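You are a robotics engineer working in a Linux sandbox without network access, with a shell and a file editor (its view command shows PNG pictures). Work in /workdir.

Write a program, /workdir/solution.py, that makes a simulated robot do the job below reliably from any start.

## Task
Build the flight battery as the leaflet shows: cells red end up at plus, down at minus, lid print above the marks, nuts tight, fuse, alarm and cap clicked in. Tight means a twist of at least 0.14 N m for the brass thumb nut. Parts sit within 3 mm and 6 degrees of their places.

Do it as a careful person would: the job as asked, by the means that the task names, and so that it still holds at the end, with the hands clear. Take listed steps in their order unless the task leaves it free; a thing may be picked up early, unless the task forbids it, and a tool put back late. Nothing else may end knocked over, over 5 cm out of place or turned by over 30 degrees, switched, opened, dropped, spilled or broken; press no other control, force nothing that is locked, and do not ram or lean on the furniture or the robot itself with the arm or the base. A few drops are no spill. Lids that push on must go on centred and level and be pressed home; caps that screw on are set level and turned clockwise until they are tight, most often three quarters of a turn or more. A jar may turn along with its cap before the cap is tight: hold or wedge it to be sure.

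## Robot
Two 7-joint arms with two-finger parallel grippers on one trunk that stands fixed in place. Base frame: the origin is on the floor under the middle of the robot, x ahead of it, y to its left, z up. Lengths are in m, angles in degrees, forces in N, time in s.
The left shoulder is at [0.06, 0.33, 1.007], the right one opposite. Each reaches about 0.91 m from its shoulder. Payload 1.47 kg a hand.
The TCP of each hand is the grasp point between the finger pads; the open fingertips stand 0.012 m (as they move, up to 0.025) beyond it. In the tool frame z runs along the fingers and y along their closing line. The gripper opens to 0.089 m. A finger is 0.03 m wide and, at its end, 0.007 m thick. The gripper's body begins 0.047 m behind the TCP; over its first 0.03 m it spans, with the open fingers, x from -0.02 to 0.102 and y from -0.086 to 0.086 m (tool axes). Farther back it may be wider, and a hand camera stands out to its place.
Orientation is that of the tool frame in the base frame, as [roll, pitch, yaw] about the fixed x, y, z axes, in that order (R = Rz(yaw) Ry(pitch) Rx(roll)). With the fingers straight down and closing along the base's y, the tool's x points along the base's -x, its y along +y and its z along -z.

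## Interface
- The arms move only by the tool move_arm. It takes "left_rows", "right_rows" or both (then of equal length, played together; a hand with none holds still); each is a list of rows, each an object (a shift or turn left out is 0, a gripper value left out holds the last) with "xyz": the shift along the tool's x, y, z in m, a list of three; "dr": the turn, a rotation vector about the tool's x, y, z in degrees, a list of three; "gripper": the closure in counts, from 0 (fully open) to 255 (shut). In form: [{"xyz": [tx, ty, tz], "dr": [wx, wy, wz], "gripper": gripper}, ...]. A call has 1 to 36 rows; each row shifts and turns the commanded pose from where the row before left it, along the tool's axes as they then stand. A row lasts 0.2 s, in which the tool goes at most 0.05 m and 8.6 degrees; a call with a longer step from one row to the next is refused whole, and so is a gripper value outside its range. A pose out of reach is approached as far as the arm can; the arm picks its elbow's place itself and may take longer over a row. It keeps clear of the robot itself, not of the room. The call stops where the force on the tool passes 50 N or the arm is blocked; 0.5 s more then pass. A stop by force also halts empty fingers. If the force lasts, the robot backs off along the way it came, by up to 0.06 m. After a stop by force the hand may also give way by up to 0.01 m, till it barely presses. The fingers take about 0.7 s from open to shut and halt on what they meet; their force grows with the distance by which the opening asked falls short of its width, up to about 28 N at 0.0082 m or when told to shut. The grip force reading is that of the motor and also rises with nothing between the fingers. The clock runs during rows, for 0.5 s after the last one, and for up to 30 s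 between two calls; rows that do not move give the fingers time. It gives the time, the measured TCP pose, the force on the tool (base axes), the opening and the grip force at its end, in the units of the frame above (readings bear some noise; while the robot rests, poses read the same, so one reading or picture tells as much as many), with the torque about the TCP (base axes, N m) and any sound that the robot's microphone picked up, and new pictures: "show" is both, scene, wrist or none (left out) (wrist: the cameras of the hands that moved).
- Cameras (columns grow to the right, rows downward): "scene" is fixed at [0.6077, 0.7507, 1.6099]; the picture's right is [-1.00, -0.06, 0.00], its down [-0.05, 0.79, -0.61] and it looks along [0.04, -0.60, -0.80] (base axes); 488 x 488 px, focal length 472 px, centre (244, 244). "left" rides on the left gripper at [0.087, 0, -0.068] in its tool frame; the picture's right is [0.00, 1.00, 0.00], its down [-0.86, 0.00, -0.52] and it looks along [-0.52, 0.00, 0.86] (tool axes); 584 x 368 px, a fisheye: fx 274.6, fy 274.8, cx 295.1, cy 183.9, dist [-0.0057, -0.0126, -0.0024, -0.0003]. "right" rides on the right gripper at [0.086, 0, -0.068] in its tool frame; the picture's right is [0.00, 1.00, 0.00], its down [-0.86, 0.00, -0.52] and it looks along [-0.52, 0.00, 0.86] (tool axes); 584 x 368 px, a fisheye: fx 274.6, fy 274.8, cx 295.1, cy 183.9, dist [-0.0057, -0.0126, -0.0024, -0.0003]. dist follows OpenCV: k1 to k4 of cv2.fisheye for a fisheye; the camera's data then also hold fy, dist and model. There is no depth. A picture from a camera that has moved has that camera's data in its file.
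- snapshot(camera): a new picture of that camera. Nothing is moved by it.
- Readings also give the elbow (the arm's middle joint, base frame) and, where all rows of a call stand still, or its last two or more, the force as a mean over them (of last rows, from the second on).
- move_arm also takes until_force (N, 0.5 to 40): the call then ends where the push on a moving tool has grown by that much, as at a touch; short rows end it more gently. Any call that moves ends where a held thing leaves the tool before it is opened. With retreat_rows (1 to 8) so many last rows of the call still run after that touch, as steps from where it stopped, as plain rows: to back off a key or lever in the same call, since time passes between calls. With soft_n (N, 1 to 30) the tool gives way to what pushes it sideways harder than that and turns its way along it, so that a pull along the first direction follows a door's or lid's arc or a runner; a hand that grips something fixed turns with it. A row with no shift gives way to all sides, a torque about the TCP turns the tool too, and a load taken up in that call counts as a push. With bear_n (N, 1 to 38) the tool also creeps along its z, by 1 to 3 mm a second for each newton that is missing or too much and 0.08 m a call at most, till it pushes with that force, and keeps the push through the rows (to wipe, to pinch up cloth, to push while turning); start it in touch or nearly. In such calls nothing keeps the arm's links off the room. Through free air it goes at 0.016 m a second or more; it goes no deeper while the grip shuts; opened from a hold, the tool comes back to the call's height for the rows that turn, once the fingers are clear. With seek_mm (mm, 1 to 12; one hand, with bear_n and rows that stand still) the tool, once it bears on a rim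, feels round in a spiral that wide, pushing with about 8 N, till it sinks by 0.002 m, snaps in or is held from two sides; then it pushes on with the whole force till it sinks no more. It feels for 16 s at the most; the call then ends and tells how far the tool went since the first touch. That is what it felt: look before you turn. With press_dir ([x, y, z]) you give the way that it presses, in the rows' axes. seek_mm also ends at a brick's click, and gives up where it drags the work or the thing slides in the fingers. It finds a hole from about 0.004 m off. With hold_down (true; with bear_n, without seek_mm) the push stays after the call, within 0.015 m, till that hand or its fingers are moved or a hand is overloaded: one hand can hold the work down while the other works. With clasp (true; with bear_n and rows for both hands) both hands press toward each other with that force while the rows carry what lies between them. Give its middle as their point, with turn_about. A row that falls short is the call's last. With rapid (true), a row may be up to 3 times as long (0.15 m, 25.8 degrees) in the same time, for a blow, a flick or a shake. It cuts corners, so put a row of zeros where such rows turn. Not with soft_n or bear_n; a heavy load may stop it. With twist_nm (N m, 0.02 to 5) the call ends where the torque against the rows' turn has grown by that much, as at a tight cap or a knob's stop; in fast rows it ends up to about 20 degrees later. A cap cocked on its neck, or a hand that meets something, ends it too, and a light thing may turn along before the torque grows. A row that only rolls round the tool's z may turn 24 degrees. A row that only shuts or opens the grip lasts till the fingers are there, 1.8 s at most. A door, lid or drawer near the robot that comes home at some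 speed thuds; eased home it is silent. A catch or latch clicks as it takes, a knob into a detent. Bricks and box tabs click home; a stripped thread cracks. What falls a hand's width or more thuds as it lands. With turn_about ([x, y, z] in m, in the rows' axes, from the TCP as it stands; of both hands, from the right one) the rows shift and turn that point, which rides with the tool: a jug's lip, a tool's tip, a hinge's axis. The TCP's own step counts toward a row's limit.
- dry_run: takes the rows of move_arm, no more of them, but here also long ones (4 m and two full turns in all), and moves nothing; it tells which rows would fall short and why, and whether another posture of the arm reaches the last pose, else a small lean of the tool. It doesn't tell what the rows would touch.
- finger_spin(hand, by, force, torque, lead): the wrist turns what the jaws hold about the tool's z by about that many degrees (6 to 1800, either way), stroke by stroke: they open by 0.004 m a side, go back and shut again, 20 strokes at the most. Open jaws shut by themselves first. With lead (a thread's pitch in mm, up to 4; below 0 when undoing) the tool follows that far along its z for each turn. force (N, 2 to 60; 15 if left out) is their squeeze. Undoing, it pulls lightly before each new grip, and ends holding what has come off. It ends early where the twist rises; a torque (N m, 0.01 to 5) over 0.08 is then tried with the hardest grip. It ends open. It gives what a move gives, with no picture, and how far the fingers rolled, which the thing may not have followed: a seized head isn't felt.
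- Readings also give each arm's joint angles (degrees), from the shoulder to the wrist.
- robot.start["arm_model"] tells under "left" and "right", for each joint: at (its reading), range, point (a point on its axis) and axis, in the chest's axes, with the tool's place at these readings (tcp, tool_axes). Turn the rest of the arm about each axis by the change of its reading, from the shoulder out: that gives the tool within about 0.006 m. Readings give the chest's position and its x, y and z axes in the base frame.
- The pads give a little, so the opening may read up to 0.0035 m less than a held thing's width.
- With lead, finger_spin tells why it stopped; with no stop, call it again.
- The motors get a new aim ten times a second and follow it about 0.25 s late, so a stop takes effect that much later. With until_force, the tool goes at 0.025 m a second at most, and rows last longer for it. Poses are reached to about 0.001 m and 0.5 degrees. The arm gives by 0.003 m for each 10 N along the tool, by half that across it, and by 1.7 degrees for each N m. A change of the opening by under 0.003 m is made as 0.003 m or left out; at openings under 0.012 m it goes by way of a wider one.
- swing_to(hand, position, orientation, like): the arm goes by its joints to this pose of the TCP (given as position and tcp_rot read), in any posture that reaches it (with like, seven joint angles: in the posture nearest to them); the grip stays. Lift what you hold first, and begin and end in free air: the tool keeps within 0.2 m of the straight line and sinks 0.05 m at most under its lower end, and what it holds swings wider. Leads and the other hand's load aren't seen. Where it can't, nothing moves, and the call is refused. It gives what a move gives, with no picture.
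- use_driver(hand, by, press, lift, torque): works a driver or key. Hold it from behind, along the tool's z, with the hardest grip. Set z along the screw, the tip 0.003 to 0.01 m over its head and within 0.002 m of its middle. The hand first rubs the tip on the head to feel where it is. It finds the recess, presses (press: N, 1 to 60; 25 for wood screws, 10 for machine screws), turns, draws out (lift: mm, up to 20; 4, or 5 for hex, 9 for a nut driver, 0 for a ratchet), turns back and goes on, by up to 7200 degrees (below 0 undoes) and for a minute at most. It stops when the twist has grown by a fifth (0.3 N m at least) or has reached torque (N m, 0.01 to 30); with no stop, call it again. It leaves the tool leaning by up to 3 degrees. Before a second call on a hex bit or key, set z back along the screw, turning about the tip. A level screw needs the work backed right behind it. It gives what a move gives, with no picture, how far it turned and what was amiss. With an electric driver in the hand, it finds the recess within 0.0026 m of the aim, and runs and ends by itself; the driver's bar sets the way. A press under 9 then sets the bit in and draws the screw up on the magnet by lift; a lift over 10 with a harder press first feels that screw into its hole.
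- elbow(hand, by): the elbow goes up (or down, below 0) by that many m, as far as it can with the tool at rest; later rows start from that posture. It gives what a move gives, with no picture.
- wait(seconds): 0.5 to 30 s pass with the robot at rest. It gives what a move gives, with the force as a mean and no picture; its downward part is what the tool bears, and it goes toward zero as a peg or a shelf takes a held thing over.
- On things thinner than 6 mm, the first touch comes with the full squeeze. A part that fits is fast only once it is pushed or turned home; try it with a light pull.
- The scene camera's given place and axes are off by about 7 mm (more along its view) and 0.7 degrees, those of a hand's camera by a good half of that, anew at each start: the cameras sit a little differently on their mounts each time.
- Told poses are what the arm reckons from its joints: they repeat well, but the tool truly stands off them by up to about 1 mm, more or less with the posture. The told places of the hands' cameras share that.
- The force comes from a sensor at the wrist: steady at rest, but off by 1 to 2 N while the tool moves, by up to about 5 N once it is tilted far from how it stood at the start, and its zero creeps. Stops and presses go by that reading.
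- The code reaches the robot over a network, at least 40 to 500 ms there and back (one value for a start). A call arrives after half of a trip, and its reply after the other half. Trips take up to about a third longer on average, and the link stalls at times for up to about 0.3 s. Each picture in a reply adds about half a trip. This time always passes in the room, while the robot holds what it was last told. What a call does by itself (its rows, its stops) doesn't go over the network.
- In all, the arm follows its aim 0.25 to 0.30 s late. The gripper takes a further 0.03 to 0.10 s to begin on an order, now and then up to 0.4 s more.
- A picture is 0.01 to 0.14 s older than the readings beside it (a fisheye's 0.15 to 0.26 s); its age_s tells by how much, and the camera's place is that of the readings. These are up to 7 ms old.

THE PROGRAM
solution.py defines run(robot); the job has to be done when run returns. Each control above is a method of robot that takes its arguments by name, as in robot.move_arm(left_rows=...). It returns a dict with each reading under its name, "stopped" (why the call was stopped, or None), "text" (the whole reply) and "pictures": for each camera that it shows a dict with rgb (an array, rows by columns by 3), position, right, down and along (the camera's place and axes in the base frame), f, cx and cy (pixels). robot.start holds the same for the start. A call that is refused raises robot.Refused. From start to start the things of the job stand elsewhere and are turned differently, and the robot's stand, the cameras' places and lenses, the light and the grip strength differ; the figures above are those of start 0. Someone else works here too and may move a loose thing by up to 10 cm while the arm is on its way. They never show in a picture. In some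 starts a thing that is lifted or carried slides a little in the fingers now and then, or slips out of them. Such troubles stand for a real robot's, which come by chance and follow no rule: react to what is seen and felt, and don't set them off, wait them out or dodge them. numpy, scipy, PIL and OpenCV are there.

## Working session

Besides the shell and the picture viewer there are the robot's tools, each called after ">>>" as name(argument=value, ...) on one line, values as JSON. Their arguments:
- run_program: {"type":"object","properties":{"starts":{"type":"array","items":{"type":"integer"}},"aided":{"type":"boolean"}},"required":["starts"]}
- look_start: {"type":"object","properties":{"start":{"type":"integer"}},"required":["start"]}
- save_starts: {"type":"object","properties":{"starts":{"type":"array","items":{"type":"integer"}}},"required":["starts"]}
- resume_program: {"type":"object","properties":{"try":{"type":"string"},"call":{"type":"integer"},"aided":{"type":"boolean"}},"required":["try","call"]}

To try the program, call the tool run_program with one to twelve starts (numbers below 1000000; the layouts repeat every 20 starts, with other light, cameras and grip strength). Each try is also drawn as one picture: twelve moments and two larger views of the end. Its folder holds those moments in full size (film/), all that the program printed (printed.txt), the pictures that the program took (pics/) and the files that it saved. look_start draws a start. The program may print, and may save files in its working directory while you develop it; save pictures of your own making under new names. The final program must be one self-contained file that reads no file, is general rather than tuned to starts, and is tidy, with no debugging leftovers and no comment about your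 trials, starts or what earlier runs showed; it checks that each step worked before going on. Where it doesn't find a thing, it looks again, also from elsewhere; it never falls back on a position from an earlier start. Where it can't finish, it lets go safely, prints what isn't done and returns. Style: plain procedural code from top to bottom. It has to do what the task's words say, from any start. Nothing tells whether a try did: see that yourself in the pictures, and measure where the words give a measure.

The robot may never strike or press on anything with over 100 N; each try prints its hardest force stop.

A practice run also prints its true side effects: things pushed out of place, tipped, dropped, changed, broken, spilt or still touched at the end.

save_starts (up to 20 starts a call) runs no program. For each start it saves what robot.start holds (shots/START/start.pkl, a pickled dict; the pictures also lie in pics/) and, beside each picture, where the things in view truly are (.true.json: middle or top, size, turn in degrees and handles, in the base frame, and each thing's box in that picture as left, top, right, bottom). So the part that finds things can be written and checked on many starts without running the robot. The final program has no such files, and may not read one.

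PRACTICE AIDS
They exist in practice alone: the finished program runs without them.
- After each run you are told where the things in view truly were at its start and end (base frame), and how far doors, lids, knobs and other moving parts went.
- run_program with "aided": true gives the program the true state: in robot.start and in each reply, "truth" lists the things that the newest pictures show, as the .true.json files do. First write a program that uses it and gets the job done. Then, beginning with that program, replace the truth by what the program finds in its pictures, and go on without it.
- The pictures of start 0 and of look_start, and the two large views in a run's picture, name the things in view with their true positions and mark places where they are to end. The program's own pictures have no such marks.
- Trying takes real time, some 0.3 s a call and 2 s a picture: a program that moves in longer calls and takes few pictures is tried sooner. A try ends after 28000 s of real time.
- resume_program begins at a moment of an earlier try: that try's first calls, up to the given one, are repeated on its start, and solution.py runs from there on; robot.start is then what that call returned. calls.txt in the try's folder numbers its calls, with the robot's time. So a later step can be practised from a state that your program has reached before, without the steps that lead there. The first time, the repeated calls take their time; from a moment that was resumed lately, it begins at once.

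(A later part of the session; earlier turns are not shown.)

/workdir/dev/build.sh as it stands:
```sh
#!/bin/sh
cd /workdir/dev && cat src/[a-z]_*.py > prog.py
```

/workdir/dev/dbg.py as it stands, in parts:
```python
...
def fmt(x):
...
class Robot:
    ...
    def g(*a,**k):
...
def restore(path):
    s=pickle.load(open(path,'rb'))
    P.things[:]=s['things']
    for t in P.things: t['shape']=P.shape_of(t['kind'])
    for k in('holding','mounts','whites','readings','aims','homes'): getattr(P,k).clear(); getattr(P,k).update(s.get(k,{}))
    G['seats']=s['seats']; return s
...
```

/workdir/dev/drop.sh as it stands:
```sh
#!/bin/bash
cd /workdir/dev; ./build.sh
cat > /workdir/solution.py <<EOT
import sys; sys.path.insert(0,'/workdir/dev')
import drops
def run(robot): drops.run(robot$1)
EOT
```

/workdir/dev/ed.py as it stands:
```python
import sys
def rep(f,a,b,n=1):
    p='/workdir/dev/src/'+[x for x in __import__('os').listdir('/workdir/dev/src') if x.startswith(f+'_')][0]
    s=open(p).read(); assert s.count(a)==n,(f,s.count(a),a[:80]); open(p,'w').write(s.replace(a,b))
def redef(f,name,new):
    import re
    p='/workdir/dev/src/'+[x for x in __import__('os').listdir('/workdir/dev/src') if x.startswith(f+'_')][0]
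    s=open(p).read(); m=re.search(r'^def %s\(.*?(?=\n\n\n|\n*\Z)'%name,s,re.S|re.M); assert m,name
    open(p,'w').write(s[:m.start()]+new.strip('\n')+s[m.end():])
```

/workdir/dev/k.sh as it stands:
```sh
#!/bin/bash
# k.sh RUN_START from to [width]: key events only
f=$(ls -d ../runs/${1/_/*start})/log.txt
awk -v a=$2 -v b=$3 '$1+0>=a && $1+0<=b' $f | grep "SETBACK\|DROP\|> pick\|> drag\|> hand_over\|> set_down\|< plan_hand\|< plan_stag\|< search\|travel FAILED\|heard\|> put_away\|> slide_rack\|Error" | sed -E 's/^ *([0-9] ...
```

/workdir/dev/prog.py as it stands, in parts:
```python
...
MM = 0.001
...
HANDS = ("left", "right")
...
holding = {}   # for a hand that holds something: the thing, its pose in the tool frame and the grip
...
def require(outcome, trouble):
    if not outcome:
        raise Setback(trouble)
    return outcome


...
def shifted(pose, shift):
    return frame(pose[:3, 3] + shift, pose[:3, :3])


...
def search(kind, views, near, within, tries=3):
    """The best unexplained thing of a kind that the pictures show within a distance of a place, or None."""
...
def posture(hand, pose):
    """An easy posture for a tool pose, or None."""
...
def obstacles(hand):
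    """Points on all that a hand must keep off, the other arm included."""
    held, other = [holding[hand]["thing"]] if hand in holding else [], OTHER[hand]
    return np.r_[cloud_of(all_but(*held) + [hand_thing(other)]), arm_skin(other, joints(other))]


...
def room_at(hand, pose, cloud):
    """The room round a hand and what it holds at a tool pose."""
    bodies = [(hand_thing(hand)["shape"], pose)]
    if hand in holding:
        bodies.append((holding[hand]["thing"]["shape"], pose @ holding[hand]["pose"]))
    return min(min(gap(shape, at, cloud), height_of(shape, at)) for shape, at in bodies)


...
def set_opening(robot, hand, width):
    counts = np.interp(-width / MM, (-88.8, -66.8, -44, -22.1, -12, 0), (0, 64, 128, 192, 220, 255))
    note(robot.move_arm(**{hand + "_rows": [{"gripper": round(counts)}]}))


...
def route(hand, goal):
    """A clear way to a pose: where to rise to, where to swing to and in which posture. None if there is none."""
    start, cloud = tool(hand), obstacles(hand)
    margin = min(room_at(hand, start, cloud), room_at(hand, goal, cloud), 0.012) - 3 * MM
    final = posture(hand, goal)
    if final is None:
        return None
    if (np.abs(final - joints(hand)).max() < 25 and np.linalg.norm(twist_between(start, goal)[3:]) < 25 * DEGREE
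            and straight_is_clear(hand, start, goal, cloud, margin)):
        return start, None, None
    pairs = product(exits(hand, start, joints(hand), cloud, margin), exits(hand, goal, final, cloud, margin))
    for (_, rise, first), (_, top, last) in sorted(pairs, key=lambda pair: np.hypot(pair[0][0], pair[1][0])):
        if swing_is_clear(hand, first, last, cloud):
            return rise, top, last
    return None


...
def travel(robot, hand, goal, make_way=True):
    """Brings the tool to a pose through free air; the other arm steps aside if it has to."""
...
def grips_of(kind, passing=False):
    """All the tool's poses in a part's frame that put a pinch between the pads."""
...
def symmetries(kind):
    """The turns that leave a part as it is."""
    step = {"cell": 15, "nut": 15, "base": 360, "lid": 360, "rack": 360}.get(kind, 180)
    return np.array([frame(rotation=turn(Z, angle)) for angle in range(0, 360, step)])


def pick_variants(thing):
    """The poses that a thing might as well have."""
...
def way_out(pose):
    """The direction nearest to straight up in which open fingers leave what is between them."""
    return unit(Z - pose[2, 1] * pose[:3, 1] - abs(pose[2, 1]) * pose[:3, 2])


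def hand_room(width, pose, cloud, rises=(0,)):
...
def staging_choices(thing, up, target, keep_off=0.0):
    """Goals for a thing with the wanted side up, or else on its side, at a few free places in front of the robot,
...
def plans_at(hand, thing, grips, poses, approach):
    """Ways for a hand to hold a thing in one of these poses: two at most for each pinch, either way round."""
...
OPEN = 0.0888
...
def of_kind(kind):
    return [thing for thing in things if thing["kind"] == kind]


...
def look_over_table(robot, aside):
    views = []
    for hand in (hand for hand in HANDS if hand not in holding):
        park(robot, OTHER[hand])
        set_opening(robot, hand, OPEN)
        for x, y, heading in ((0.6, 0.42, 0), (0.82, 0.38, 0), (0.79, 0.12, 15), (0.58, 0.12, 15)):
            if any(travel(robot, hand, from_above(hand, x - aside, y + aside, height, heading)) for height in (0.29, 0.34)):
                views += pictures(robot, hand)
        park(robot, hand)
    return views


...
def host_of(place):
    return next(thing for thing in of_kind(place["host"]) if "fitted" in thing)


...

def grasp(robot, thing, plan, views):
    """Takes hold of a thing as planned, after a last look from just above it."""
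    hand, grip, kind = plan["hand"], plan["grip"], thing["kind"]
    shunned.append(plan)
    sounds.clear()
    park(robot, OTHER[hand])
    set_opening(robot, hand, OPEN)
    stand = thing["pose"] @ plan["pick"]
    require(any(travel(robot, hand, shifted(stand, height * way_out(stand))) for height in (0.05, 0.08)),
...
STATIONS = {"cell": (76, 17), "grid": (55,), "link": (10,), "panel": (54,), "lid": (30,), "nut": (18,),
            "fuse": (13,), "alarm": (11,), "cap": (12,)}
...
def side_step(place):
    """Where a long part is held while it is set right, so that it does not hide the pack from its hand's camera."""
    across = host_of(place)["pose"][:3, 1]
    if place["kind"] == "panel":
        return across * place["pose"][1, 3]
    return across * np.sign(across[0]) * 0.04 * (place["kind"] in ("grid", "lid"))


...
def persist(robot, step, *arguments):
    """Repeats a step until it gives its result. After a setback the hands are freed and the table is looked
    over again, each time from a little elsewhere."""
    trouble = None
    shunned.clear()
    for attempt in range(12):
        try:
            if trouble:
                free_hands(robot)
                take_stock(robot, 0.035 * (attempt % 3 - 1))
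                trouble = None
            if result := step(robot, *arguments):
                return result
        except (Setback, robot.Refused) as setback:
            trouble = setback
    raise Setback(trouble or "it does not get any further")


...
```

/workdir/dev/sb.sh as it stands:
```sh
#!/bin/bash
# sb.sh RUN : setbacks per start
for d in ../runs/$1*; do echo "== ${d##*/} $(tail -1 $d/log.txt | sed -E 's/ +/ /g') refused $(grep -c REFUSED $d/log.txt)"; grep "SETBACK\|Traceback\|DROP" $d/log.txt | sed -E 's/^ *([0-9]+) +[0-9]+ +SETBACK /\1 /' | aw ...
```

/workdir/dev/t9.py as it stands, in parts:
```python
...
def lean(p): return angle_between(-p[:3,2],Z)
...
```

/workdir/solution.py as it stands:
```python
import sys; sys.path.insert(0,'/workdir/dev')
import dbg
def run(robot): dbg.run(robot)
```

```bash
cd /workdir/dev; cat > /tmp/e1.py <<'EOF'
from ed import *
rep('f','''def grasp(robot, thing, plan, views):''','''def hover(robot, hand, stand, opening):
    """Brings the hand to just over a stand, wide open if there is room for that. Gives whether it got there."""
    for width, height in product((OPEN, opening), (0.05, 0.08)):
        pose = shifted(stand, height * way_out(stand))
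        if hand_room(width, pose, obstacles(hand)) > 3 * MM:
            set_opening(robot, hand, width)
            if travel(robot, hand, pose):
                return True
    return False


def grasp(robot, thing, plan, views):''')
rep('f','''    set_opening(robot, hand, OPEN)
    stand = thing["pose"] @ plan["pick"]
    require(any(travel(robot, hand, shifted(stand, height * way_out(stand))) for height in (0.05, 0.08)),
            f"there is no clear way to the {kind}")
''','''    require(hover(robot, hand, thing["pose"] @ plan["pick"], plan["opening"]), f"there is no clear way to the {kind}")
''')
rep('d','''    margin = min(room_at(hand, start, cloud), room_at(hand, goal, cloud), 0.012) - 3 * MM
    final = posture(hand, goal)
    if final is None:
        return None
''','''    room, room_there, final = room_at(hand, start, cloud), room_at(hand, goal, cloud), posture(hand, goal)
    if final is None or room_there < min(room, 0):
        return None
    margin = min(room, room_there, 0.012) - 3 * MM
''')
rep('g','for attempt in range(12):','for attempt in range(20):')
EOF
PYTHONPATH=. python3 /tmp/e1.py; ./build.sh; awk '$1+0>=1395 && $1+0<=1402' ../runs/034_start418/log.txt | cut -c1-200 | grep -v plan_tr; echo; awk '$1+0>=1128 && $1+0<=1190' ../runs/034_start413/log.txt | grep -v "views\|move_arm"| cut -c1-170 | head -50
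```

```text
1395 2528   views [(296, 'l')]
1395 2528   < search(nut [0.58, 0.1797, 0.7593] 0.1400) = nut[591.4 172.9 749.4] up[ 1.   -0.01 -0.1 ] yaw54.7 m0.63 f0.50 
1395 2528  < inspect = [{},{},{}] 3s
1395 2528  < plan_staging(nut[591.4 172.9 750. ] up[ 1.   -0.01  0.  ] yaw-30.2 m0.67 f0.87 [0.0, 0.0, 1.0] arr [0.0, 0.0, 0.043]) = plan(left c6.1 Y place lean 18 open 36/36) 4s
1395 2528  > pick(nut[591.4 172.9 750. ] up[ 1.   -0.01  0.  ] yaw-30.2 m0.67 f0.87 plan(left c6.1 Y place lean 18 open 36/36))
1395 2528   > grasp(nut[591.4 172.9 750. ] up[ 1.   -0.01  0.  ] yaw-30.2 m0.67 f0.87 plan(left c6.1 Y place lean 18 open 36/36))
1396 2528    . move_arm left [602.5 203.2 820.4] F [-1.2, 1.8, -0.4] T [-0.26, -0.12, 0.08] w88.9  
1402 2546    views [(297, 'l')]
1402 2546    measure#198 grasp nut 56/130 d[ 0.76  0.3  -1.63] r[-1.4  0.8  0.3]
1402 2546    SETBACK grasp the nut is not where it was
1402 2546 > free_hands()

1141 2105   < search(alarm [0.5228, -0.2039, 0.7551] 0.1400) = None 
1141 2105   SETBACK inspect the alarm is not where it was
1141 2105 > free_hands()
1143 2110 < free_hands = None 
1143 2110 > take_stock(0.0000)
1171 2145  measure#150 is_there tray 1596/1710 d[ 0.3   0.39 -0.35] r[-0.   0.   0.1]
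1171 2145  measure#151 is_there rack 2552/3600 d[-0.09  0.19  0.1 ] r[-0.  -0.   0.1]
1171 2145  measure#152 is_there cap 487/527 d[-0.08 -0.13 -0.06] r[ 0.5 -0.2  0.3]
1171 2145  > find_pack()
1171 2145   measure#153 is_there lid 715/856 d[-0.98  0.08 -0.25] r[0.  0.  0.2]
1171 2145  < find_pack = None 
1171 2145  < search(alarm [0.7, 0.0] 1) = alarm[ 735.7 -197.8  755.1] up[ 0.   -1.   -0.05] yaw-4.0 m0.63 f0.81 
1171 2145  measure#154 take_stock tray 2338/2514 d[-0.38 -0.43 -0.05] r[ 0.   0.1 -0.1]; rack 3011/4234 d[-0.02 -0.2   0.24] r[-0.1 -0.2 -0. ]
1171 2145 < take_stock = None 4s
1171 2145 > advance(seat(alarm [ 0.  0. 20.]))
1171 2145  > inspect(alarm[ 735.7 -197.8  754.8] up[-0. -1.  0.] yaw-4.0 m0.63 f0.81)
1183 2167  < inspect = [{},{},{}] 2s
1183 2167  < plan_transfer(alarm[ 735.5 -198.   754.8] up[-0. -1. -0.] yaw-2.9 m0.63 f0.81 arr [0.0, 0.0] [0.0, 0.0, 0.036]) = plan(right c7.7 X place lean 89 open 39/28)
1183 2167  > pick(alarm[ 735.5 -198.   754.8] up[-0. -1. -0.] yaw-2.9 m0.63 f0.81 plan(right c7.7 X place lean 89 open 39/28))
1183 2167   > grasp(alarm[ 735.5 -198.   754.8] up[-0. -1. -0.] yaw-2.9 m0.63 f0.81 plan(right c7.7 X place lean 89 open 39/28))
1187 2178    measure#155 grasp alarm 169/196 d[ 0.35  0.52 -0.76] r[-0.  -0.3 -0.3]
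1187 2178    measure#156 grasp alarm 737/946 d[ 0.31  0.33 -0.47] r[ 0.7 -0.8 -0.1]
```

```bash
cd /workdir/dev; cat att.py; python3 att.py 032 034 | tail -40
```

```text
import sys,glob,re,collections
out=collections.defaultdict(list)
for pat in sys.argv[1:]:
  for d in sorted(glob.glob('/workdir/runs/%s*'%pat)):
    kind=None
    for l in open(d+'/log.txt'):
        m=re.search(r'> lower_in\(.*seat\((\w+)',l)
        if m: kind=m[1]; n=0
        elif kind and '< height_over' in l: n+=1
        elif kind and ('< lower_in' in l or 'SETBACK' in l): out[kind].append(str(n)+('!' if 'SETBACK' in l else '')); kind=None
for k,v in out.items(): print(k,' '.join(v))
cell 1 1 1 1 1 1 1 1 1 1 1 1 1 1 1 1 1 1 1 1 1 1 1 1 1 1 1 1 1 1 1 1 1 1 1 1 1 1 1 1 1 1 1 1 1 1 1 1 1 1 1 1 1 1 1 1 1 1 1 1 1 1 1 1 1 1 1 1 1 1 1 1 1 1 2 1 1 1 1 1 1 1 1 1 1 1 1 1 1 1 1 1 1 1 1 1 1 1 1 1 1 1 1 1 1 1 1 1 1 1 1 1 1 1 1 1 1 1 1 1
grid 1 1 1 1 1 1 1 1 1 1 1 1 1 1 1 1 1 1 1 1
link 1 1 1 1 1 4 1 2 1 2 1 1 1 1 1 1 1 1 1 1 1 1 1 1 1 1 1 1 1 1 1 1 1 1 1 1 1 1 1 1 1 1 1 1 1 1 1 1 1 1 1 1 1 1 1 1 1 1 1 1
panel 11 1 1 1 1 1 1 1 1 1 1 1 1 1 1 1 1 3 1 1 1 1 1 1 1 1 1 1 1 1 1 1 1 1 1 1 1 1 1 1
lid 1 1 1 1 2 1 1 1 3 1 1 1 1 1 1 1 2 1 1 1
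nut 1 1 1 1 1 1 1 1 1 1 1 1 1 1 1 1 1 1 1 1 1 1 6 1 1 1 1 1 1 1 1 1 6 1 1 1 1 3 1
fuse 1 1 1 1 1 1 1 1 1 1 1 1 1 1 1 1 1 1 1
alarm 14! 1 1 1 1 1 1 1 1 1 1 3 1 1 1 1 1 1 1 1
cap 1 1 1 1 1 1 1 1 1 1 1 1 1 1 1 1 1 1
```

```bash
cd /workdir/dev; cat > att2.py <<'EOF'
import sys,glob,re,collections
out=collections.defaultdict(list)
for pat in sys.argv[1:]:
  for d in sorted(glob.glob('/workdir/runs/%s*'%pat)):
    kind=None
    for l in open(d+'/log.txt'):
        m=re.search(r'> insert\(plan\((\w)\w+ c([\d.]+) (\w) place lean (\d+)',l)
        if m: lean=int(m[4]); ax=m[3]
        m=re.search(r'> lower_in\(.*seat\((\w+)',l)
        if m: kind=m[1]; n=0; c=l.split()[0]
        elif kind and '< height_over' in l: n+=1
        elif kind and ('< lower_in' in l or 'SETBACK' in l): out[kind].append((lean,ax,n,'!' if 'SETBACK' in l else '',d[-3:]+'@'+c if n>2 else '')); kind=None
for k,v in out.items():
    print(k,' '.join('%d%s%s'%(a,x,':%d%s(%s)'%(n,s,w) if n>1 else '') for a,x,n,s,w in sorted(v) if a>10 or n>1))
EOF
python3 att2.py 031 032 034
```

```text
cell 0Y:2() 11Y 11Y 11Y 12Y 30Y 47Y 54Y 54Y 77Y 78Y 78Y 84Y
grid 18Y 18Y 24Y 30Y 42Y
link 0Y:2() 0Y:2() 0Y:2() 0Y:4(401@621) 6Y:3(315@624) 12Y 12Y 17Y:3(309@540) 23Y 35X 35Y 35Y 36X 36Y 36Y:5(304@704) 41X 41Y 42X
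panel 0Y:3(314@647) 0Y:3(408@676) 0Y:11(400@711) 12Y 17Y
lid 6Y:2() 11Y 11Y 17Y:2() 18Y 23Y 24Y 24Y 30Y:2() 41Y 41Y:3(408@731)
nut 0Y:2() 0Y:3(307@1284) 0Y:3(419@842) 0Y:6(410@810) 0Y:6(416@787)
fuse 29X 29X 35X 35X 35X 35X 35X 35X 35X 35X 35X 35X 35X 35X 35X 35X 41X 89X 89X 89X 90X
alarm 30X 30X 30X 30X 35X 36X 36X 36X 36X 36X 36X:3(409@1144) 78X 83X:14!(400@1334) 84X 84X 84X 84X 84X 84X 89X 90X
cap 23X 29X 29X 29X 29X 30X 30X 30X 30X 30X 30X 36X 36X 83X 89X 89X 89X 90X
```

```bash
cd /workdir/dev; ./drop.sh ",count=4"; rm -rf ../runs/02[0-9]*/view*.pkl ../runs/01*/view*.pkl
```

```text
(no output)
```

>>> run_program(starts=[500,502,503,504,507,509,512,515,516,518])

```text
start 500: the program ran to its end; ended at 3666 s after 1845 calls; force stops 0; side effects: none; picture: runs/035_start500/film.png
truly, at the start (base frame, m): pack base middle [0.683, 0.018, 0.8], turned -68.0 degrees; blue cell middle [0.625, 0.528, 0.775], turned 42.0 degrees; blue cell middle [0.558, 0.271, 0.783], turned -96.0 degrees; blue cell middle [0.623, 0.264, 0.783], turned -96.0 degrees; blue cell middle [0.629, 0.324, 0.783], turned -96.0 degrees; blue cell middle [0.552, 0.211, 0.783], turned -96.0 degrees; blue cell middle [0.617, 0.205, 0.783], turned -96.0 degrees; side panel middle [0.713, 0.255, 0.793], turned -96.0 degrees; side panel middle [0.783, 0.249, 0.793], turned -96.0 degrees; cell grid middle [0.74, -0.294, 0.76], turned -92.0 degrees; copper link middle [0.699, -0.125, 0.748], turned -2.0 degrees; copper link middle [0.52, 0.017, 0.748], turned 70.0 degrees; copper link middle [0.495, -0.24, 0.748], turned 99.0 degrees; pack lid middle [0.854, -0.308, 0.756], turned 111.0 degrees; brass thumb nut middle [0.605, -0.338, 0.755], turned -132.0 degrees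; brass thumb nut middle [0.546, -0.423, 0.75], turned -2.0 degrees
truly, at the end (base frame, m): pack base middle [0.61, -0.001, 0.8], turned -90.0 degrees; blue cell middle [0.61, -0.064, 0.781], turned -66.0 degrees; side panel middle [0.594, -0.002, 0.791], turned -90.0 degrees; side panel middle [0.626, 0.0, 0.791], turned -90.0 degrees; cell grid middle [0.61, -0.001, 0.823], turned -90.0 degrees; pack lid middle [0.61, -0.001, 0.846], turned -90.0 degrees; brass thumb nut middle [0.61, 0.088, 0.855], turned 124.0 degrees; brass thumb nut middle [0.61, -0.09, 0.855], turned 58.0 degrees; blade fuse middle [0.61, 0.04, 0.863], turned 90.0 degrees; voltage alarm middle [0.61, -0.001, 0.864], turned 90.0 degrees; dust cap middle [0.61, -0.04, 0.861], turned 89.0 degrees; fittings board middle [0.691, -0.293, 0.748], turned -92.0 degrees; cell rack middle [0.667, 0.259, 0.755], turned -96.0 degrees

start 502: the program ran to its end; ended at 2832 s after 1663 calls; force stops 0; side effects: none; picture: runs/035_start502/film.png
truly, at the start (base frame, m): pack base middle [0.633, 0.082, 0.8], turned -27.0 degrees; blue cell middle [0.634, 0.525, 0.775], turned -120.0 degrees; blue cell middle [0.572, 0.285, 0.783], turned -84.0 degrees; blue cell middle [0.637, 0.292, 0.783], turned -84.0 degrees; blue cell middle [0.63, 0.352, 0.783], turned -84.0 degrees; blue cell middle [0.548, 0.229, 0.783], turned -8.0 degrees; blue cell middle [0.643, 0.233, 0.783], turned -84.0 degrees; side panel middle [0.727, 0.302, 0.793], turned -84.0 degrees; side panel middle [0.796, 0.309, 0.793], turned -84.0 degrees; cell grid middle [0.723, -0.384, 0.76], turned 103.0 degrees; copper link middle [0.592, -0.406, 0.748], turned -77.0 degrees; copper link middle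 [0.564, -0.277, 0.756], turned -39.0 degrees; copper link middle [0.849, -0.281, 0.748], turned 53.0 degrees; pack lid middle [0.795, -0.25, 0.758], turned -90.0 degrees; brass thumb nut middle [0.524, -0.132, 0.747], turned -63.0 degrees; brass thumb nut middle [0.498, -0.256, 0.747], turned -77.0 degrees
truly, at the end (base frame, m): pack base middle [0.609, -0.001, 0.8], turned -91.0 degrees; blue cell middle [0.608, -0.063, 0.781], turned -101.0 degrees; side panel middle [0.593, 0.0, 0.791], turned -91.0 degrees; side panel middle [0.625, -0.001, 0.791], turned -91.0 degrees; cell grid middle [0.609, -0.001, 0.823], turned 89.0 degrees; pack lid middle [0.609, -0.001, 0.846], turned -91.0 degrees; brass thumb nut middle [0.608, -0.09, 0.855], turned -69.0 degrees; brass thumb nut middle [0.61, 0.088, 0.855], turned -152.0 degrees; blade fuse middle [0.609, 0.04, 0.862], turned 89.0 degrees; voltage alarm middle [0.609, -0.001, 0.864], turned 89.0 degrees; dust cap middle [0.608, -0.04, 0.861], turned -91.0 degrees; cell rack middle [0.682, 0.298, 0.755], turned -84.0 degrees; fittings board middle [0.68, -0.25, 0.748], turned -90.0 degrees

start 503: the program ran to its end; ended at 3120 s after 1836 calls; force stops 0; side effects: none; picture: runs/035_start503/film.png
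truly, at the start (base frame, m): pack base middle [0.706, -0.051, 0.8], turned 3.0 degrees; blue cell middle [0.685, 0.402, 0.775], turned 64.0 degrees; blue cell middle [0.57, 0.24, 0.783], turned -90.0 degrees; blue cell middle [0.635, 0.24, 0.783], turned -90.0 degrees; blue cell middle [0.635, 0.3, 0.783], turned -90.0 degrees; blue cell middle [0.628, 0.062, 0.775], turned 98.0 degrees; blue cell middle [0.635, 0.18, 0.783], turned -90.0 degrees; side panel middle [0.726, 0.24, 0.793], turned -90.0 degrees; side panel middle [0.796, 0.24, 0.793], turned -90.0 degrees; cell grid middle [0.791, -0.36, 0.76], turned -85.0 degrees; copper link middle [0.68, -0.506, 0.753], turned 41.0 degrees; copper link middle [0.552, -0.046, 0.748], turned 148.0 degrees; copper link middle [0.658, -0.137, 0.748], turned 1.0 degrees; pack lid middle [0.856, -0.354, 0.758], turned -85.0 degrees; brass thumb nut middle [0.53, -0.258, 0.747], turned 135.0 degrees; brass thumb nut middle [0.643, -0.436, 0.755], turned 90.0 degrees
truly, at the end (base frame, m): pack base middle [0.549, 0.013, 0.8], turned 88.0 degrees; blue cell middle [0.549, 0.0, 0.781], turned -61.0 degrees; side panel middle [0.565, 0.013, 0.791], turned 88.0 degrees; side panel middle [0.533, 0.013, 0.791], turned -92.0 degrees; cell grid middle [0.55, 0.013, 0.823], turned -92.0 degrees; pack lid middle [0.55, 0.013, 0.846], turned 88.0 degrees; brass thumb nut middle [0.552, 0.102, 0.855], turned 142.0 degrees; brass thumb nut middle [0.547, -0.076, 0.855], turned -1.0 degrees; blade fuse middle [0.549, -0.028, 0.862], turned 88.0 degrees; voltage alarm middle [0.55, 0.013, 0.864], turned 88.0 degrees; dust cap middle [0.551, 0.052, 0.861], turned 88.0 degrees; fittings board middle [0.748, -0.365, 0.748],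 turned -85.0 degrees

start 504: the program ran to its end; ended at 2806 s after 1654 calls; force stops 0; side effects: none; picture: runs/035_start504/film.png
truly, at the start (base frame, m): pack base middle [0.691, 0.022, 0.8], turned -176.0 degrees; blue cell middle [0.552, 0.377, 0.783], turned 132.0 degrees; blue cell middle [0.577, 0.279, 0.783], turned -93.0 degrees; blue cell middle [0.642, 0.275, 0.783], turned -93.0 degrees; blue cell middle [0.645, 0.335, 0.783], turned -93.0 degrees; blue cell middle [0.573, 0.219, 0.783], turned -93.0 degrees; blue cell middle [0.638, 0.216, 0.783], turned -93.0 degrees; side panel middle [0.733, 0.27, 0.793], turned -93.0 degrees; side panel middle [0.802, 0.266, 0.793], turned -93.0 degrees; cell grid middle [0.712, -0.282, 0.76], turned -101.0 degrees; copper link middle [0.844, 0.099, 0.748], turned -12.0 degrees; copper link middle [0.739, -0.429, 0.748], turned 161.0 degrees; copper link middle [0.539, -0.137, 0.754], turned 18.0 degrees; pack lid middle [0.831, -0.242, 0.758], turned -122.0 degrees; brass thumb nut middle [0.511, -0.236, 0.747], turned -98.0 degrees; brass thumb nut middle [0.546, -0.306, 0.755], turned -73.0 degrees
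truly, at the end (base frame, m): pack base middle [0.61, 0.014, 0.8], turned -92.0 degrees; blue cell middle [0.608, -0.049, 0.781], turned -80.0 degrees; side panel middle [0.594, 0.015, 0.791], turned -92.0 degrees; side panel middle [0.626, 0.013, 0.791], turned -92.0 degrees; cell grid middle [0.61, 0.014, 0.823], turned -92.0 degrees; pack lid middle [0.61, 0.014, 0.846], turned -92.0 degrees; brass thumb nut middle [0.607, -0.075, 0.855], turned -86.0 degrees; brass thumb nut middle [0.613, 0.103, 0.855], turned 53.0 degrees; blade fuse middle [0.612, 0.055, 0.862], turned 88.0 degrees; voltage alarm middle [0.61, 0.014, 0.864], turned 88.0 degrees; dust cap middle [0.609, -0.025, 0.861], turned 88.0 degrees; cell rack middle [0.686, 0.272, 0.755], turned -93.0 degrees

start 507: the program ran to its end; ended at 2773 s after 1650 calls; force stops 0; side effects: none; picture: runs/035_start507/film.png
truly, at the start (base frame, m): pack base middle [0.623, 0.088, 0.8], turned 177.0 degrees; blue cell middle [0.567, 0.409, 0.75], turned -94.0 degrees; blue cell middle [0.634, 0.339, 0.783], turned -96.0 degrees; blue cell middle [0.699, 0.332, 0.783], turned -96.0 degrees; blue cell middle [0.705, 0.392, 0.783], turned -96.0 degrees; blue cell middle [0.581, 0.172, 0.775], turned 56.0 degrees; blue cell middle [0.692, 0.272, 0.783], turned -96.0 degrees; side panel middle [0.789, 0.323, 0.793], turned -96.0 degrees; side panel middle [0.859, 0.316, 0.793], turned -96.0 degrees; cell grid middle [0.753, -0.211, 0.76], turned -78.0 degrees; copper link middle [0.547, -0.098, 0.745], turned 32.0 degrees; copper link middle [0.595, -0.031, 0.748], turned -4.0 degrees; copper link middle [0.573, -0.367, 0.753], turned -119.0 degrees; pack lid middle [0.817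, -0.198, 0.758], turned -78.0 degrees; brass thumb nut middle [0.51, -0.253, 0.747], turned 177.0 degrees; brass thumb nut middle [0.567, -0.313, 0.75], turned -70.0 degrees
truly, at the end (base frame, m): pack base middle [0.593, 0.015, 0.8], turned 132.0 degrees; blue cell middle [0.634, -0.031, 0.781], turned 38.0 degrees; side panel middle [0.581, 0.004, 0.791], turned -49.0 degrees; side panel middle [0.605, 0.025, 0.791], turned -48.0 degrees; cell grid middle [0.593, 0.015, 0.823], turned -49.0 degrees; pack lid middle [0.593, 0.015, 0.846], turned 131.0 degrees; brass thumb nut middle [0.534, 0.082, 0.855], turned -118.0 degrees; brass thumb nut middle [0.652, -0.051, 0.855], turned -130.0 degrees; blade fuse middle [0.62, -0.016, 0.862], turned 131.0 degrees; voltage alarm middle [0.593, 0.015, 0.864], turned -49.0 degrees; dust cap middle [0.567, 0.044, 0.861], turned 133.0 degrees

start 509: the program ran to its end; ended at 3071 s after 1633 calls; force stops 0; side effects: none; picture: runs/035_start509/film.png
truly, at the start (base frame, m): pack base middle [0.69, 0.041, 0.8], turned -136.0 degrees; blue cell middle [0.667, 0.501, 0.775], turned -67.0 degrees; blue cell middle [0.62, 0.284, 0.783], turned -80.0 degrees; blue cell middle [0.683, 0.296, 0.783], turned -80.0 degrees; blue cell middle [0.673, 0.355, 0.783], turned -80.0 degrees; blue cell middle [0.63, 0.225, 0.783], turned -80.0 degrees; blue cell middle [0.694, 0.237, 0.783], turned -80.0 degrees; side panel middle [0.773, 0.313, 0.793], turned -80.0 degrees; side panel middle [0.842, 0.325, 0.793], turned -80.0 degrees; cell grid middle [0.695, -0.291, 0.76], turned -91.0 degrees; copper link middle [0.527, 0.074, 0.748], turned -36.0 degrees; copper link middle [0.621, -0.434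, 0.745], turned 2.0 degrees; copper link middle [0.766, -0.072, 0.748], turned -9.0 degrees; pack lid middle [0.76, -0.292, 0.758], turned -91.0 degrees; brass thumb nut middle [0.524, -0.052, 0.747], turned -52.0 degrees; brass thumb nut middle [0.504, -0.362, 0.755], turned 119.0 degrees
truly, at the end (base frame, m): pack base middle [0.564, 0.0, 0.8], turned -93.0 degrees; side panel middle [0.548, 0.001, 0.791], turned -93.0 degrees; side panel middle [0.58, 0.0, 0.791], turned -93.0 degrees; cell grid middle [0.564, 0.0, 0.823], turned -93.0 degrees; pack lid middle [0.564, 0.0, 0.846], turned -93.0 degrees; brass thumb nut middle [0.559, -0.089, 0.855], turned -56.0 degrees; brass thumb nut middle [0.569, 0.089, 0.855], turned 87.0 degrees; blade fuse middle [0.567, 0.041, 0.862], turned 87.0 degrees; voltage alarm middle [0.564, 0.0, 0.864], turned -94.0 degrees; dust cap middle [0.562, -0.039, 0.861], turned -93.0 degrees; fittings board middle [0.647, -0.29, 0.748], turned -91.0 degrees; cell rack middle [0.728, 0.304, 0.755], turned -79.0 degrees

start 512: the program ran to its end; ended at 1812 s after 1029 calls; force stops 0; side effects: none; picture: runs/035_start512/film.png
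truly, at the start (base frame, m): pack base middle [0.715, 0.141, 0.8], turned -4.0 degrees; blue cell middle [0.605, 0.482, 0.783], turned -74.0 degrees; blue cell middle [0.583, 0.388, 0.783], turned -106.0 degrees; blue cell middle [0.646, 0.371, 0.783], turned -106.0 degrees; blue cell middle [0.662, 0.428, 0.783], turned -106.0 degrees; blue cell middle [0.567, 0.33, 0.783], turned -106.0 degrees; blue cell middle [0.63, 0.313, 0.783], turned -106.0 degrees; side panel middle [0.733, 0.346, 0.793], turned -106.0 degrees; side panel middle [0.801, 0.327, 0.793], turned -106.0 degrees; cell grid middle [0.746, -0.128, 0.76], turned -86.0 degrees; copper link middle [0.877, -0.107, 0.748], turned -80.0 degrees; copper link middle [0.542, -0.259, 0.753], turned 27.0 degrees; copper link middle [0.553, -0.027, 0.756], turned -82.0 degrees; pack lid middle [0.811, -0.123, 0.758], turned -86.0 degrees; brass thumb nut middle [0.507, -0.034, 0.747], turned 122.0 degrees; brass thumb nut middle [0.606, -0.17, 0.755], turned -83.0 degrees
truly, at the end (base frame, m): pack base middle [0.611, 0.09, 0.8], turned -50.0 degrees; blue cell middle [0.603, 0.1, 0.781], turned -31.0 degrees; blue cell middle [0.588, 0.119, 0.781], turned -81.0 degrees; blue cell middle [0.636, 0.061, 0.781], turned -81.0 degrees; blue cell middle [0.652, 0.043, 0.781], turned -81.0 degrees; blue cell middle [0.572, 0.139, 0.781], turned -81.0 degrees; blue cell middle [0.62, 0.08, 0.781], turned -81.0 degrees; side panel middle [0.733, 0.346, 0.793], turned -106.0 degrees; side panel middle [0.801, 0.327, 0.793], turned -106.0 degrees; cell grid middle [0.609, -0.451, 0.752], turned -130.0 degrees; copper link middle [0.877, -0.107, 0.748], turned -80.0 degrees; copper link middle [0.542, -0.259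, 0.753], turned 27.0 degrees; copper link middle [0.553, -0.027, 0.756], turned -82.0 degrees; pack lid middle [0.811, -0.123, 0.758], turned -86.0 degrees; brass thumb nut middle [0.507, -0.034, 0.747], turned 122.0 degrees; brass thumb nut middle [0.606, -0.17, 0.755], turned -83.0 degrees
Not done: it does not get any further. Still to fit: 1 lid, 2 panel, 1 grid, 1 fuse, 1 cap, 3 link, 2 nut, 1 alarm.

start 515: the program ran to its end; ended at 2912 s after 1680 calls; force stops 0; side effects: none; picture: runs/035_start515/film.png
truly, at the start (base frame, m): pack base middle [0.653, -0.015, 0.8], turned 170.0 degrees; blue cell middle [0.515, 0.333, 0.75], turned -72.0 degrees; blue cell middle [0.619, 0.255, 0.783], turned -75.0 degrees; blue cell middle [0.705, 0.289, 0.783], turned 99.0 degrees; blue cell middle [0.666, 0.33, 0.783], turned -75.0 degrees; blue cell middle [0.634, 0.197, 0.783], turned -75.0 degrees; blue cell middle [0.697, 0.213, 0.783], turned -75.0 degrees; side panel middle [0.769, 0.295, 0.793], turned -75.0 degrees; side panel middle [0.837, 0.312, 0.793], turned -75.0 degrees; cell grid middle [0.703, -0.429, 0.76], turned -88.0 degrees; copper link middle [0.733, -0.111, 0.748], turned -103.0 degrees; copper link middle [0.525, -0.294, 0.754], turned 17.0 degrees; copper link middle [0.708, -0.182, 0.748], turned 91.0 degrees; pack lid middle [0.795, -0.35, 0.758], turned -90.0 degrees; brass thumb nut middle [0.592, -0.112, 0.747], turned 57.0 degrees; brass thumb nut middle [0.56, -0.39, 0.755], turned 180.0 degrees
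truly, at the end (base frame, m): pack base middle [0.55, 0.036, 0.8], turned 92.0 degrees; blue cell middle [0.551, -0.002, 0.781], turned -103.0 degrees; side panel middle [0.566, 0.036, 0.791], turned -88.0 degrees; side panel middle [0.534, 0.035, 0.791], turned -88.0 degrees; cell grid middle [0.55, 0.036, 0.823], turned -89.0 degrees; pack lid middle [0.55, 0.036, 0.846], turned 91.0 degrees; brass thumb nut middle [0.547, 0.125, 0.855], turned 99.0 degrees; brass thumb nut middle [0.552, -0.053, 0.855], turned 109.0 degrees; blade fuse middle [0.551, -0.005, 0.862], turned 91.0 degrees; voltage alarm middle [0.55, 0.036, 0.864], turned 91.0 degrees; dust cap middle [0.549, 0.075, 0.861], turned 91.0 degrees; fittings board middle [0.68, -0.35, 0.748], turned -90.0 degrees; cell rack middle [0.717, 0.299, 0.755], turned -75.0 degrees

start 516: the program ran to its end; ended at 3568 s after 1800 calls; force stops 0; side effects: none; picture: runs/035_start516/film.png
truly, at the start (base frame, m): pack base middle [0.653, -0.07, 0.8], turned -75.0 degrees; blue cell middle [0.533, 0.379, 0.775], turned -165.0 degrees; blue cell middle [0.592, 0.233, 0.783], turned -91.0 degrees; blue cell middle [0.718, 0.249, 0.783], turned -71.0 degrees; blue cell middle [0.658, 0.292, 0.783], turned -91.0 degrees; blue cell middle [0.558, 0.18, 0.783], turned -36.0 degrees; blue cell middle [0.656, 0.172, 0.783], turned -91.0 degrees; side panel middle [0.748, 0.23, 0.793], turned -91.0 degrees; side panel middle [0.818, 0.229, 0.793], turned -91.0 degrees; cell grid middle [0.75, -0.213, 0.76], turned -100.0 degrees; copper link middle [0.591, -0.422, 0.756], turned 22.0 degrees; copper link middle [0.536, -0.224, 0.753], turned 36.0 degrees; copper link middle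 [0.878, -0.31, 0.748], turned 117.0 degrees; pack lid middle [0.81, -0.333, 0.758], turned -92.0 degrees; brass thumb nut middle [0.576, -0.285, 0.755], turned 178.0 degrees; brass thumb nut middle [0.511, -0.377, 0.747], turned -15.0 degrees
truly, at the end (base frame, m): pack base middle [0.649, 0.001, 0.8], turned -89.0 degrees; blue cell middle [0.649, -0.062, 0.781], turned -76.0 degrees; side panel middle [0.665, 0.001, 0.791], turned -89.0 degrees; side panel middle [0.633, 0.0, 0.791], turned -89.0 degrees; cell grid middle [0.648, 0.001, 0.823], turned -90.0 degrees; pack lid middle [0.648, 0.0, 0.846], turned -90.0 degrees; brass thumb nut middle [0.648, 0.09, 0.855], turned 110.0 degrees; brass thumb nut middle [0.649, -0.088, 0.855], turned 16.0 degrees; blade fuse middle [0.648, 0.042, 0.862], turned 90.0 degrees; voltage alarm middle [0.648, 0.0, 0.864], turned -90.0 degrees; dust cap middle [0.649, -0.039, 0.861], turned 90.0 degrees; fittings board middle [0.695, -0.329, 0.748], turned -92.0 degrees

start 518: the program ran to its end; ended at 4858 s after 2761 calls; force stops 0; side effects: pack fuse on the floor; picture: runs/035_start518/film.png
truly, at the start (base frame, m): pack base middle [0.7, 0.149, 0.8], turned -19.0 degrees; blue cell middle [0.595, 0.479, 0.783], turned -165.0 degrees; blue cell middle [0.596, 0.376, 0.783], turned -90.0 degrees; blue cell middle [0.661, 0.377, 0.783], turned -90.0 degrees; blue cell middle [0.661, 0.437, 0.783], turned -90.0 degrees; blue cell middle [0.549, 0.195, 0.775], turned -142.0 degrees; blue cell middle [0.661, 0.317, 0.783], turned -90.0 degrees; side panel middle [0.752, 0.377, 0.793], turned -90.0 degrees; side panel middle [0.822, 0.377, 0.793], turned -90.0 degrees; cell grid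 middle [0.76, -0.399, 0.76], turned 101.0 degrees; copper link middle [0.601, 0.023, 0.748], turned 41.0 degrees; copper link middle [0.618, -0.088, 0.748], turned 45.0 degrees; copper link middle [0.783, 0.02, 0.748], turned -2.0 degrees; pack lid middle [0.829, -0.265, 0.758], turned -87.0 degrees; brass thumb nut middle [0.596, -0.116, 0.747], turned 72.0 degrees; brass thumb nut middle [0.498, -0.214, 0.747], turned -90.0 degrees
truly, at the end (base frame, m): pack base middle [0.55, 0.095, 0.8], turned 46.0 degrees; blue cell middle [0.508, 0.05, 0.781], turned -155.0 degrees; side panel middle [0.562, 0.084, 0.791], turned -134.0 degrees; cell grid middle [0.55, 0.095, 0.823], turned 46.0 degrees; pack lid middle [0.55, 0.095, 0.846], turned 46.0 degrees; brass thumb nut middle [0.612, 0.159, 0.855], turned -87.0 degrees; brass thumb nut middle [0.489, 0.031, 0.855], turned 167.0 degrees; voltage alarm middle [0.677, -0.244, 0.755], turned -161.0 degrees; dust cap middle [0.646, -0.275, 0.762], turned -87.0 degrees; cell rack middle [0.618, 0.377, 0.755], turned -90.0 degrees
Not done: no loose fuse is to be seen. Still to fit: 1 fuse, 1 cap, 1 alarm.
```

```bash
cd /workdir/dev; ./sb.sh 035 | cut -c1-420; ./k.sh 035_512 430 800 150 | head -40
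```

```text
== 035_start500 1845 3666 END real 2467 cpu 411 mem 240 refused 0
  77  139   DROP base[682.7  19.6 840.1] up[0. 0. 1.] yaw112.0 m0.79 f0.78; 79 pick the base slipped out of the fingers;  468  805     DROP grid[650.3  -0.7 899.3] up[-0. -0.  1.] yaw-89.6 m0.64 f0.82; 470 watch the grid slipped out of the fingers;  617 1096     DROP link[609.4  48.5 887.9] up[-0.    0.02  1.  ] yaw90.3 m0.79 f0.84; 619 watch the link slipped out of the fingers; 1181 grasp the lid is not where it was
== 035_start502 1663 2832 END real 2068 cpu 314 mem 255 refused 0
 466  700     DROP grid[650.3  -2.1 899.1] up[-0. -0.  1.] yaw-90.1 m0.74 f0.77; 468 watch the grid slipped out of the fingers; 519 grasp the grid is not where it was;  683 1065     DROP link[610.8  47.2 887.4] up[-0.  0.  1.] yaw-90.3 m0.82 f0.84; 685 watch the link slipped out of the fingers;  842 1303   DROP panel[727.7 302.9 833.9] up[-0.01 -0.02  1.  ] yaw-83.5 m0.80 f0.65; 844 pick the panel slipped out of the 
== 035_start503 1836 3120 END real 2155 cpu 336 mem 248 refused 0
466 drag no hand gets at the grid; 516 pick the grid slipped out of the fingers;  567  868   DROP grid[ 721.3 -368.9  799.5] up[-0.  0.  1.] yaw-100.8 m0.70 f0.84; 569 pick the grid slipped out of the fingers;  905 1377   DROP panel[726.4 241.3 833.5] up[ 0.   -0.03  1.  ] yaw-90.1 m0.77 f0.70; 907 pick the panel slipped out of the fingers; 957 offer the panel slipped out of the fingers; 1483 2568     DROP fuse[548.7
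== 035_start504 1654 2806 END real 2019 cpu 325 mem 224 refused 0
 120  186   DROP base[609.7  14.7 806. ] up[ 0.01 -0.    1.  ] yaw90.0 m0.70 f0.81; 204 grasp the cell is not where it was;  308  455     DROP cell[610.5  25.6 914.2] up[0. 0. 1.] yaw89.4 m0.76 f0.83; 310 watch the cell slipped out of the fingers;  382  563     DROP cell[608.9   1.3 915. ] up[-0.  0. -1.] yaw-90.5 m0.66 f0.76; 384 watch the cell slipped out of the fingers;  549  808     DROP grid[650.2  14.9 899.4] u
== 035_start507 1649 2773 END real 1932 cpu 273 mem 244 refused 1
 114  176   DROP base[610.1   0.4 834.3] up[ 0. -0.  1.] yaw-49.9 m0.78 f0.76; 116 set_down the base slipped out of the fingers; 500 align the cell has slid too far in the fingers;  981 1470   DROP lid[669.8  89.4 750.3] up[ 0. -0.  1.] yaw-50.1 m0.86 f0.91; 1298 2250    DROP fuse[ 635.1 -121.1  837. ] up[ 0.16 -0.61  0.78] yaw-7.1 m0.77 f0.85; 1300 offer the fuse slipped out of the fingers; 1555 2639    DROP cap[567
== 035_start509 1633 3071 END real 2103 cpu 349 mem 251 refused 0
 468  755     DROP link[609.2  49.1 888.1] up[-0.    0.01  1.  ] yaw90.8 m0.81 f0.92; 470 watch the link slipped out of the fingers;  685 1120     DROP panel[576.3  -1.8 924.3] up[0. 0. 1.] yaw90.4 m0.80 f0.65; 687 watch the panel slipped out of the fingers; 819 grasp the fingers did not close on the panel; 1082 inspect the nut is not where it was; 1338 2530     DROP alarm[644.8  -2.8 894.2] up[-0. -0.  1.] yaw88.5 m
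== 035_start512 1029 1812 END real 1265 cpu 245 mem 214 refused 0
 218  365    DROP cell[603.9 101.2 915. ] up[-0. -0.  1.] yaw129.9 m0.69 f0.86; 220 offer the cell slipped out of the fingers; 413 grasp the grid is not where it was
== 035_start515 1680 2912 END real 2035 cpu 270 mem 244 refused 0
  88  135   DROP base[609.4  30.3 804.7] up[0. 0. 1.] yaw-90.2 m0.80 f0.78;  442  685    DROP grid[649.7  31.8 900.2] up[-0. -0.  1.] yaw90.2 m0.69 f0.77; 444 offer the grid slipped out of the fingers;  750 1161    DROP panel[649.9  32.1 924.2] up[-0.  0.  1.] yaw-90.0 m0.82 f0.68; 752 offer the panel slipped out of the fingers; 981 lower_in the panel does not go in; 1551 2723   DROP cap[ 599.3 -323.4  794.8] up[-0. 
== 035_start516 1800 3568 END real 2301 cpu 329 mem 251 refused 0
  78  147   DROP base[609.9  -0.1 839.4] up[0. 0. 1.] yaw-89.8 m0.77 f0.85; 80 set_down the base slipped out of the fingers;  465  832    DROP grid[650.2   0.5 899.2] up[-0. -0.  1.] yaw90.0 m0.77 f0.82; 467 offer the grid slipped out of the fingers; 518 grasp the grid is not where it was;  811 1473    DROP panel[517.   -0.7 924.9] up[-0.  0.  1.] yaw-89.4 m0.72 f0.86; 813 offer the panel slipped out of the fingers; 
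== 035_start518 2761 4857 END real 3044 cpu 456 mem 242 refused 0
 452  745     DROP grid[624.3  -9.1 898.9] up[ 0. -0.  1.] yaw-130.4 m0.70 f0.66; 454 watch the grid slipped out of the fingers; 506 grasp the grid is not where it was x2;  900 1492    DROP panel[621.    2.6 965.2] up[ 0. -0.  1.] yaw49.3 m0.75 f0.75; 902 offer the panel slipped out of the fingers; 989 grasp the fingers did not close on the panel; 1044 1747    DROP panel[572.9  70.7 925.6] up[-0.01 -0.    1.  ] yaw-1
444 < search grid[ 767 -106. 760. ] up[ 0. -0.03 1. ] yaw-86 
456 < stage = plan(right c4 X place lean 5) 15s
456 > pick(grid[ 766 -106 760] up[-0. 0. 1.] yaw-86 plan(right c4 X place lean 5))
468 > set_down(right P[ 610. -450. 740.] z[-0. -0. 1.] x[-0.64 -0.77 -0. ] 0.0380)
488 < stage = plan(right c2 Y place lean 0) 5s
488 > pick(grid[ 609 -450 752] up[ 0. -0. 1.] yaw-129 plan(right c2 Y place lean 0))
500 > set_down(right P[ 670. -390. 740.] z[-0. -0. 1.] x[-0.64 -0.77 -0. ] 0.0440)
519 < stage = plan(right c1 Y place lean 0) 5s
519 > pick(grid[ 669 -390 752] up[-0. 0. 1.] yaw49 plan(right c1 Y place lean 0))
530 > set_down(right P[ 610. -450. 740.] z[-0. -0. 1.] x[-0.64 -0.77 -0. ] 0.0440)
550 < stage = plan(right c2 Y place lean 0) 4s
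550 > pick(grid[ 609 -451 752] up[ 0. -0. 1.] yaw-130 plan(right c2 Y place lean 0))
561 > set_down(right P[ 670. -390. 740.] z[-0. -0. 1.] x[-0.64 -0.77 -0. ] 0.0440)
580 < stage = plan(right c1 Y place lean 0) 5s
580 > pick(grid[ 669 -390 752] up[-0. 0. 1.] yaw49 plan(right c1 Y place lean 0))
591 > set_down(right P[ 610. -450. 740.] z[-0. -0. 1.] x[-0.64 -0.77 -0. ] 0.0440)
611 < stage = plan(right c2 Y place lean 0) 4s
611 > pick(grid[ 609 -451 752] up[ 0. -0. 1.] yaw-130 plan(right c2 Y place lean 0))
622 > set_down(right P[ 670. -390. 740.] z[-0. -0. 1.] x[-0.64 -0.77 -0. ] 0.0440)
640 < stage = plan(right c1 Y place lean 0) 5s
640 > pick(grid[ 669 -390 752] up[-0. 0. 1.] yaw50 plan(right c1 Y place lean 0))
651 > set_down(right P[ 610. -450. 740.] z[-0. -0. 1.] x[-0.64 -0.77 -0. ] 0.0440)
671 < stage = plan(right c2 Y place lean 0) 4s
671 > pick(grid[ 609 -450 752] up[ 0. -0. 1.] yaw-130 plan(right c2 Y place lean 0))
682 > set_down(right P[ 670. -390. 740.] z[-0. -0. 1.] x[-0.64 -0.77 -0. ] 0.0440)
701 < stage = plan(right c1 Y place lean 0) 4s
701 > pick(grid[ 669 -391 752] up[ 0. -0. 1.] yaw-129 plan(right c1 Y place lean 0))
713 > set_down(right P[ 610. -450. 740.] z[-0. -0. 1.] x[-0.64 -0.77 -0. ] 0.0440)
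733 < stage = plan(right c2 Y place lean 0) 4s
733 > pick(grid[ 609 -451. 752] up[ 0. -0. 1.] yaw-129 plan(right c2 Y place lean 0))
744 > set_down(right P[ 670. -390. 740.] z[-0. -0. 1.] x[-0.64 -0.77 -0. ] 0.0440)
763 < stage = plan(right c1 Y place lean 0) 4s
763 > pick(grid[ 668 -390 752] up[-0. 0. 1.] yaw49 plan(right c1 Y place lean 0))
774 > set_down(right P[ 610. -450. 740.] z[-0. -0. 1.] x[-0.64 -0.77 -0. ] 0.0440)
794 < stage = plan(right c2 Y place lean 0) 4s
794 > pick(grid[ 609 -450 752] up[ 0. -0. 1.] yaw-130 plan(right c2 Y place lean 0))
```

```bash
cd /workdir/dev; ./k.sh 035_512 400 445 150; cat > t39.py <<'EOF'
from t9 import *
import dbg, prog as P
np.set_printoptions(precision=3,suppress=True,linewidth=200)
L=sorted(glob.glob('/workdir/runs/035_start512/state*')); f=min(L,key=lambda x:abs(int(x[-8:-4])-505)); s=dbg.restore(f); holding.clear(); print(f,s['name'])
for o in things:
    if 'fitted' not in o or o['kind']=='base': print(dbg.fmt(o))
t,=of_kind('grid'); place=[p for p in s['seats'] if p['kind']=='grid'][0]
goals=host_of(place)['pose']@place['pose']@symmetries('grid'); way=side_step(place)+(STATIONS['grid'][0]+25)*MM*Z
for hand in HANDS:
    pl=plans_at(hand,t,[g for g in grips_of('grid') if g['fitting']],goals,way); print(hand,[(round(p['cost'],1),round(lean(p['goal']@p['grip']['pose']))) for p in pl])
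    pl=plans_at(hand,t,[g for g in grips_of('grid') if g['fitting']],pick_variants(t),0.07*Z); print(' pick',[(round(p['cost'],1),round(lean(p['goal']@p['grip']['pose']))) for p in pl])
st,c=staging_choices(t,Z,goals[0][:3,3]); print(np.c_[st[::8,:2,3],c[::8]])
EOF
python3 t39.py
```

```text
407 < stage = plan(right c3 Y place lean 5) 5s
407 > pick(grid[ 746. -127 760] up[ 0. -0. 1.] yaw93 plan(right c3 Y place lean 5))
413 SETBACK grasp the grid is not where it was
444 < search grid[ 767 -106. 760. ] up[ 0. -0.03 1. ] yaw-86 
/workdir/runs/035_start512/state0508.pkl advance
leaflet[1043.9  206.4  874.2] up[-0.5   0.    0.87] yaw-7.1
tray[ 696.8 -130.6  748. ] up[-0. -0.  1.] yaw-86.4 m0.69 f0.88
rack[690.3 358.4 750. ] up[ 0. -0.  1.] yaw-105.7 m0.70 f0.53
lid[ 811.4 -123.3  758. ] up[-0. -0.  1.] yaw-86.3 m0.86 f0.92
panel[734.2 345.9 792.5] up[ 0.   -0.02  1.  ] yaw-105.6 m0.74 f0.66
panel[801.8 326.5 792.5] up[ 0.   -0.02  1.  ] yaw-105.6 m0.75 f0.76
fuse[ 600.  -301.6  744. ] up[ 0. -1.  0.] yaw74.8 m0.65 f0.91
cap[ 612.6 -115.7  753. ] up[-0.  1.  0.] yaw-56.7 m0.83 f0.81
link[ 542.7 -258.7  753.2] up[-0.18  0.06  0.98] yaw-153.2 m0.78 f0.77
link[ 877.3 -107.5  748. ] up[-0.  0.  1.] yaw99.9 m0.82 f0.88
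link[553.8 -27.1 756. ] up[-0. -0.  1.] yaw-82.8 m0.86 f0.84
nut[ 606.7 -169.5  755.5] up[ 0. -0.  1.] yaw179.8 m0.84 f0.87
nut[507.3 -34.7 751.5] up[ 0.49 -0.1  -0.87] yaw27.9 m0.64 f0.57
alarm[666.  -86.9 754.8] up[ 0.  1. -0.] yaw-175.4 m0.48 f0.71
base[612.1  90.4 800. ] up[0. 0. 1.] yaw-50.1 m0.79 f0.80
grid[ 670.  -389.9  752.5] up[ 0. -0.  1.] yaw-130.3 m0.72 f0.88
left [(np.float64(0.1), 0), (np.float64(0.1), 0), (np.float64(0.6), 24), (np.float64(0.6), 24)]
 pick []
right []
 pick [(np.float64(0.1), 0), (np.float64(0.1), 0), (np.float64(1.7), 24), (np.float64(1.7), 24)]
[[ 0.73   0.12   1.114]
 [ 0.61  -0.45   2.571]
 [ 0.67  -0.45   3.621]
 [ 0.73  -0.39   2.241]
 [ 0.67   0.15   2.991]
 [ 0.73  -0.45   3.921]
 [ 0.61   0.18   2.698]
 [ 0.55  -0.42   3.603]
 [ 0.67  -0.39   6.441]]
```

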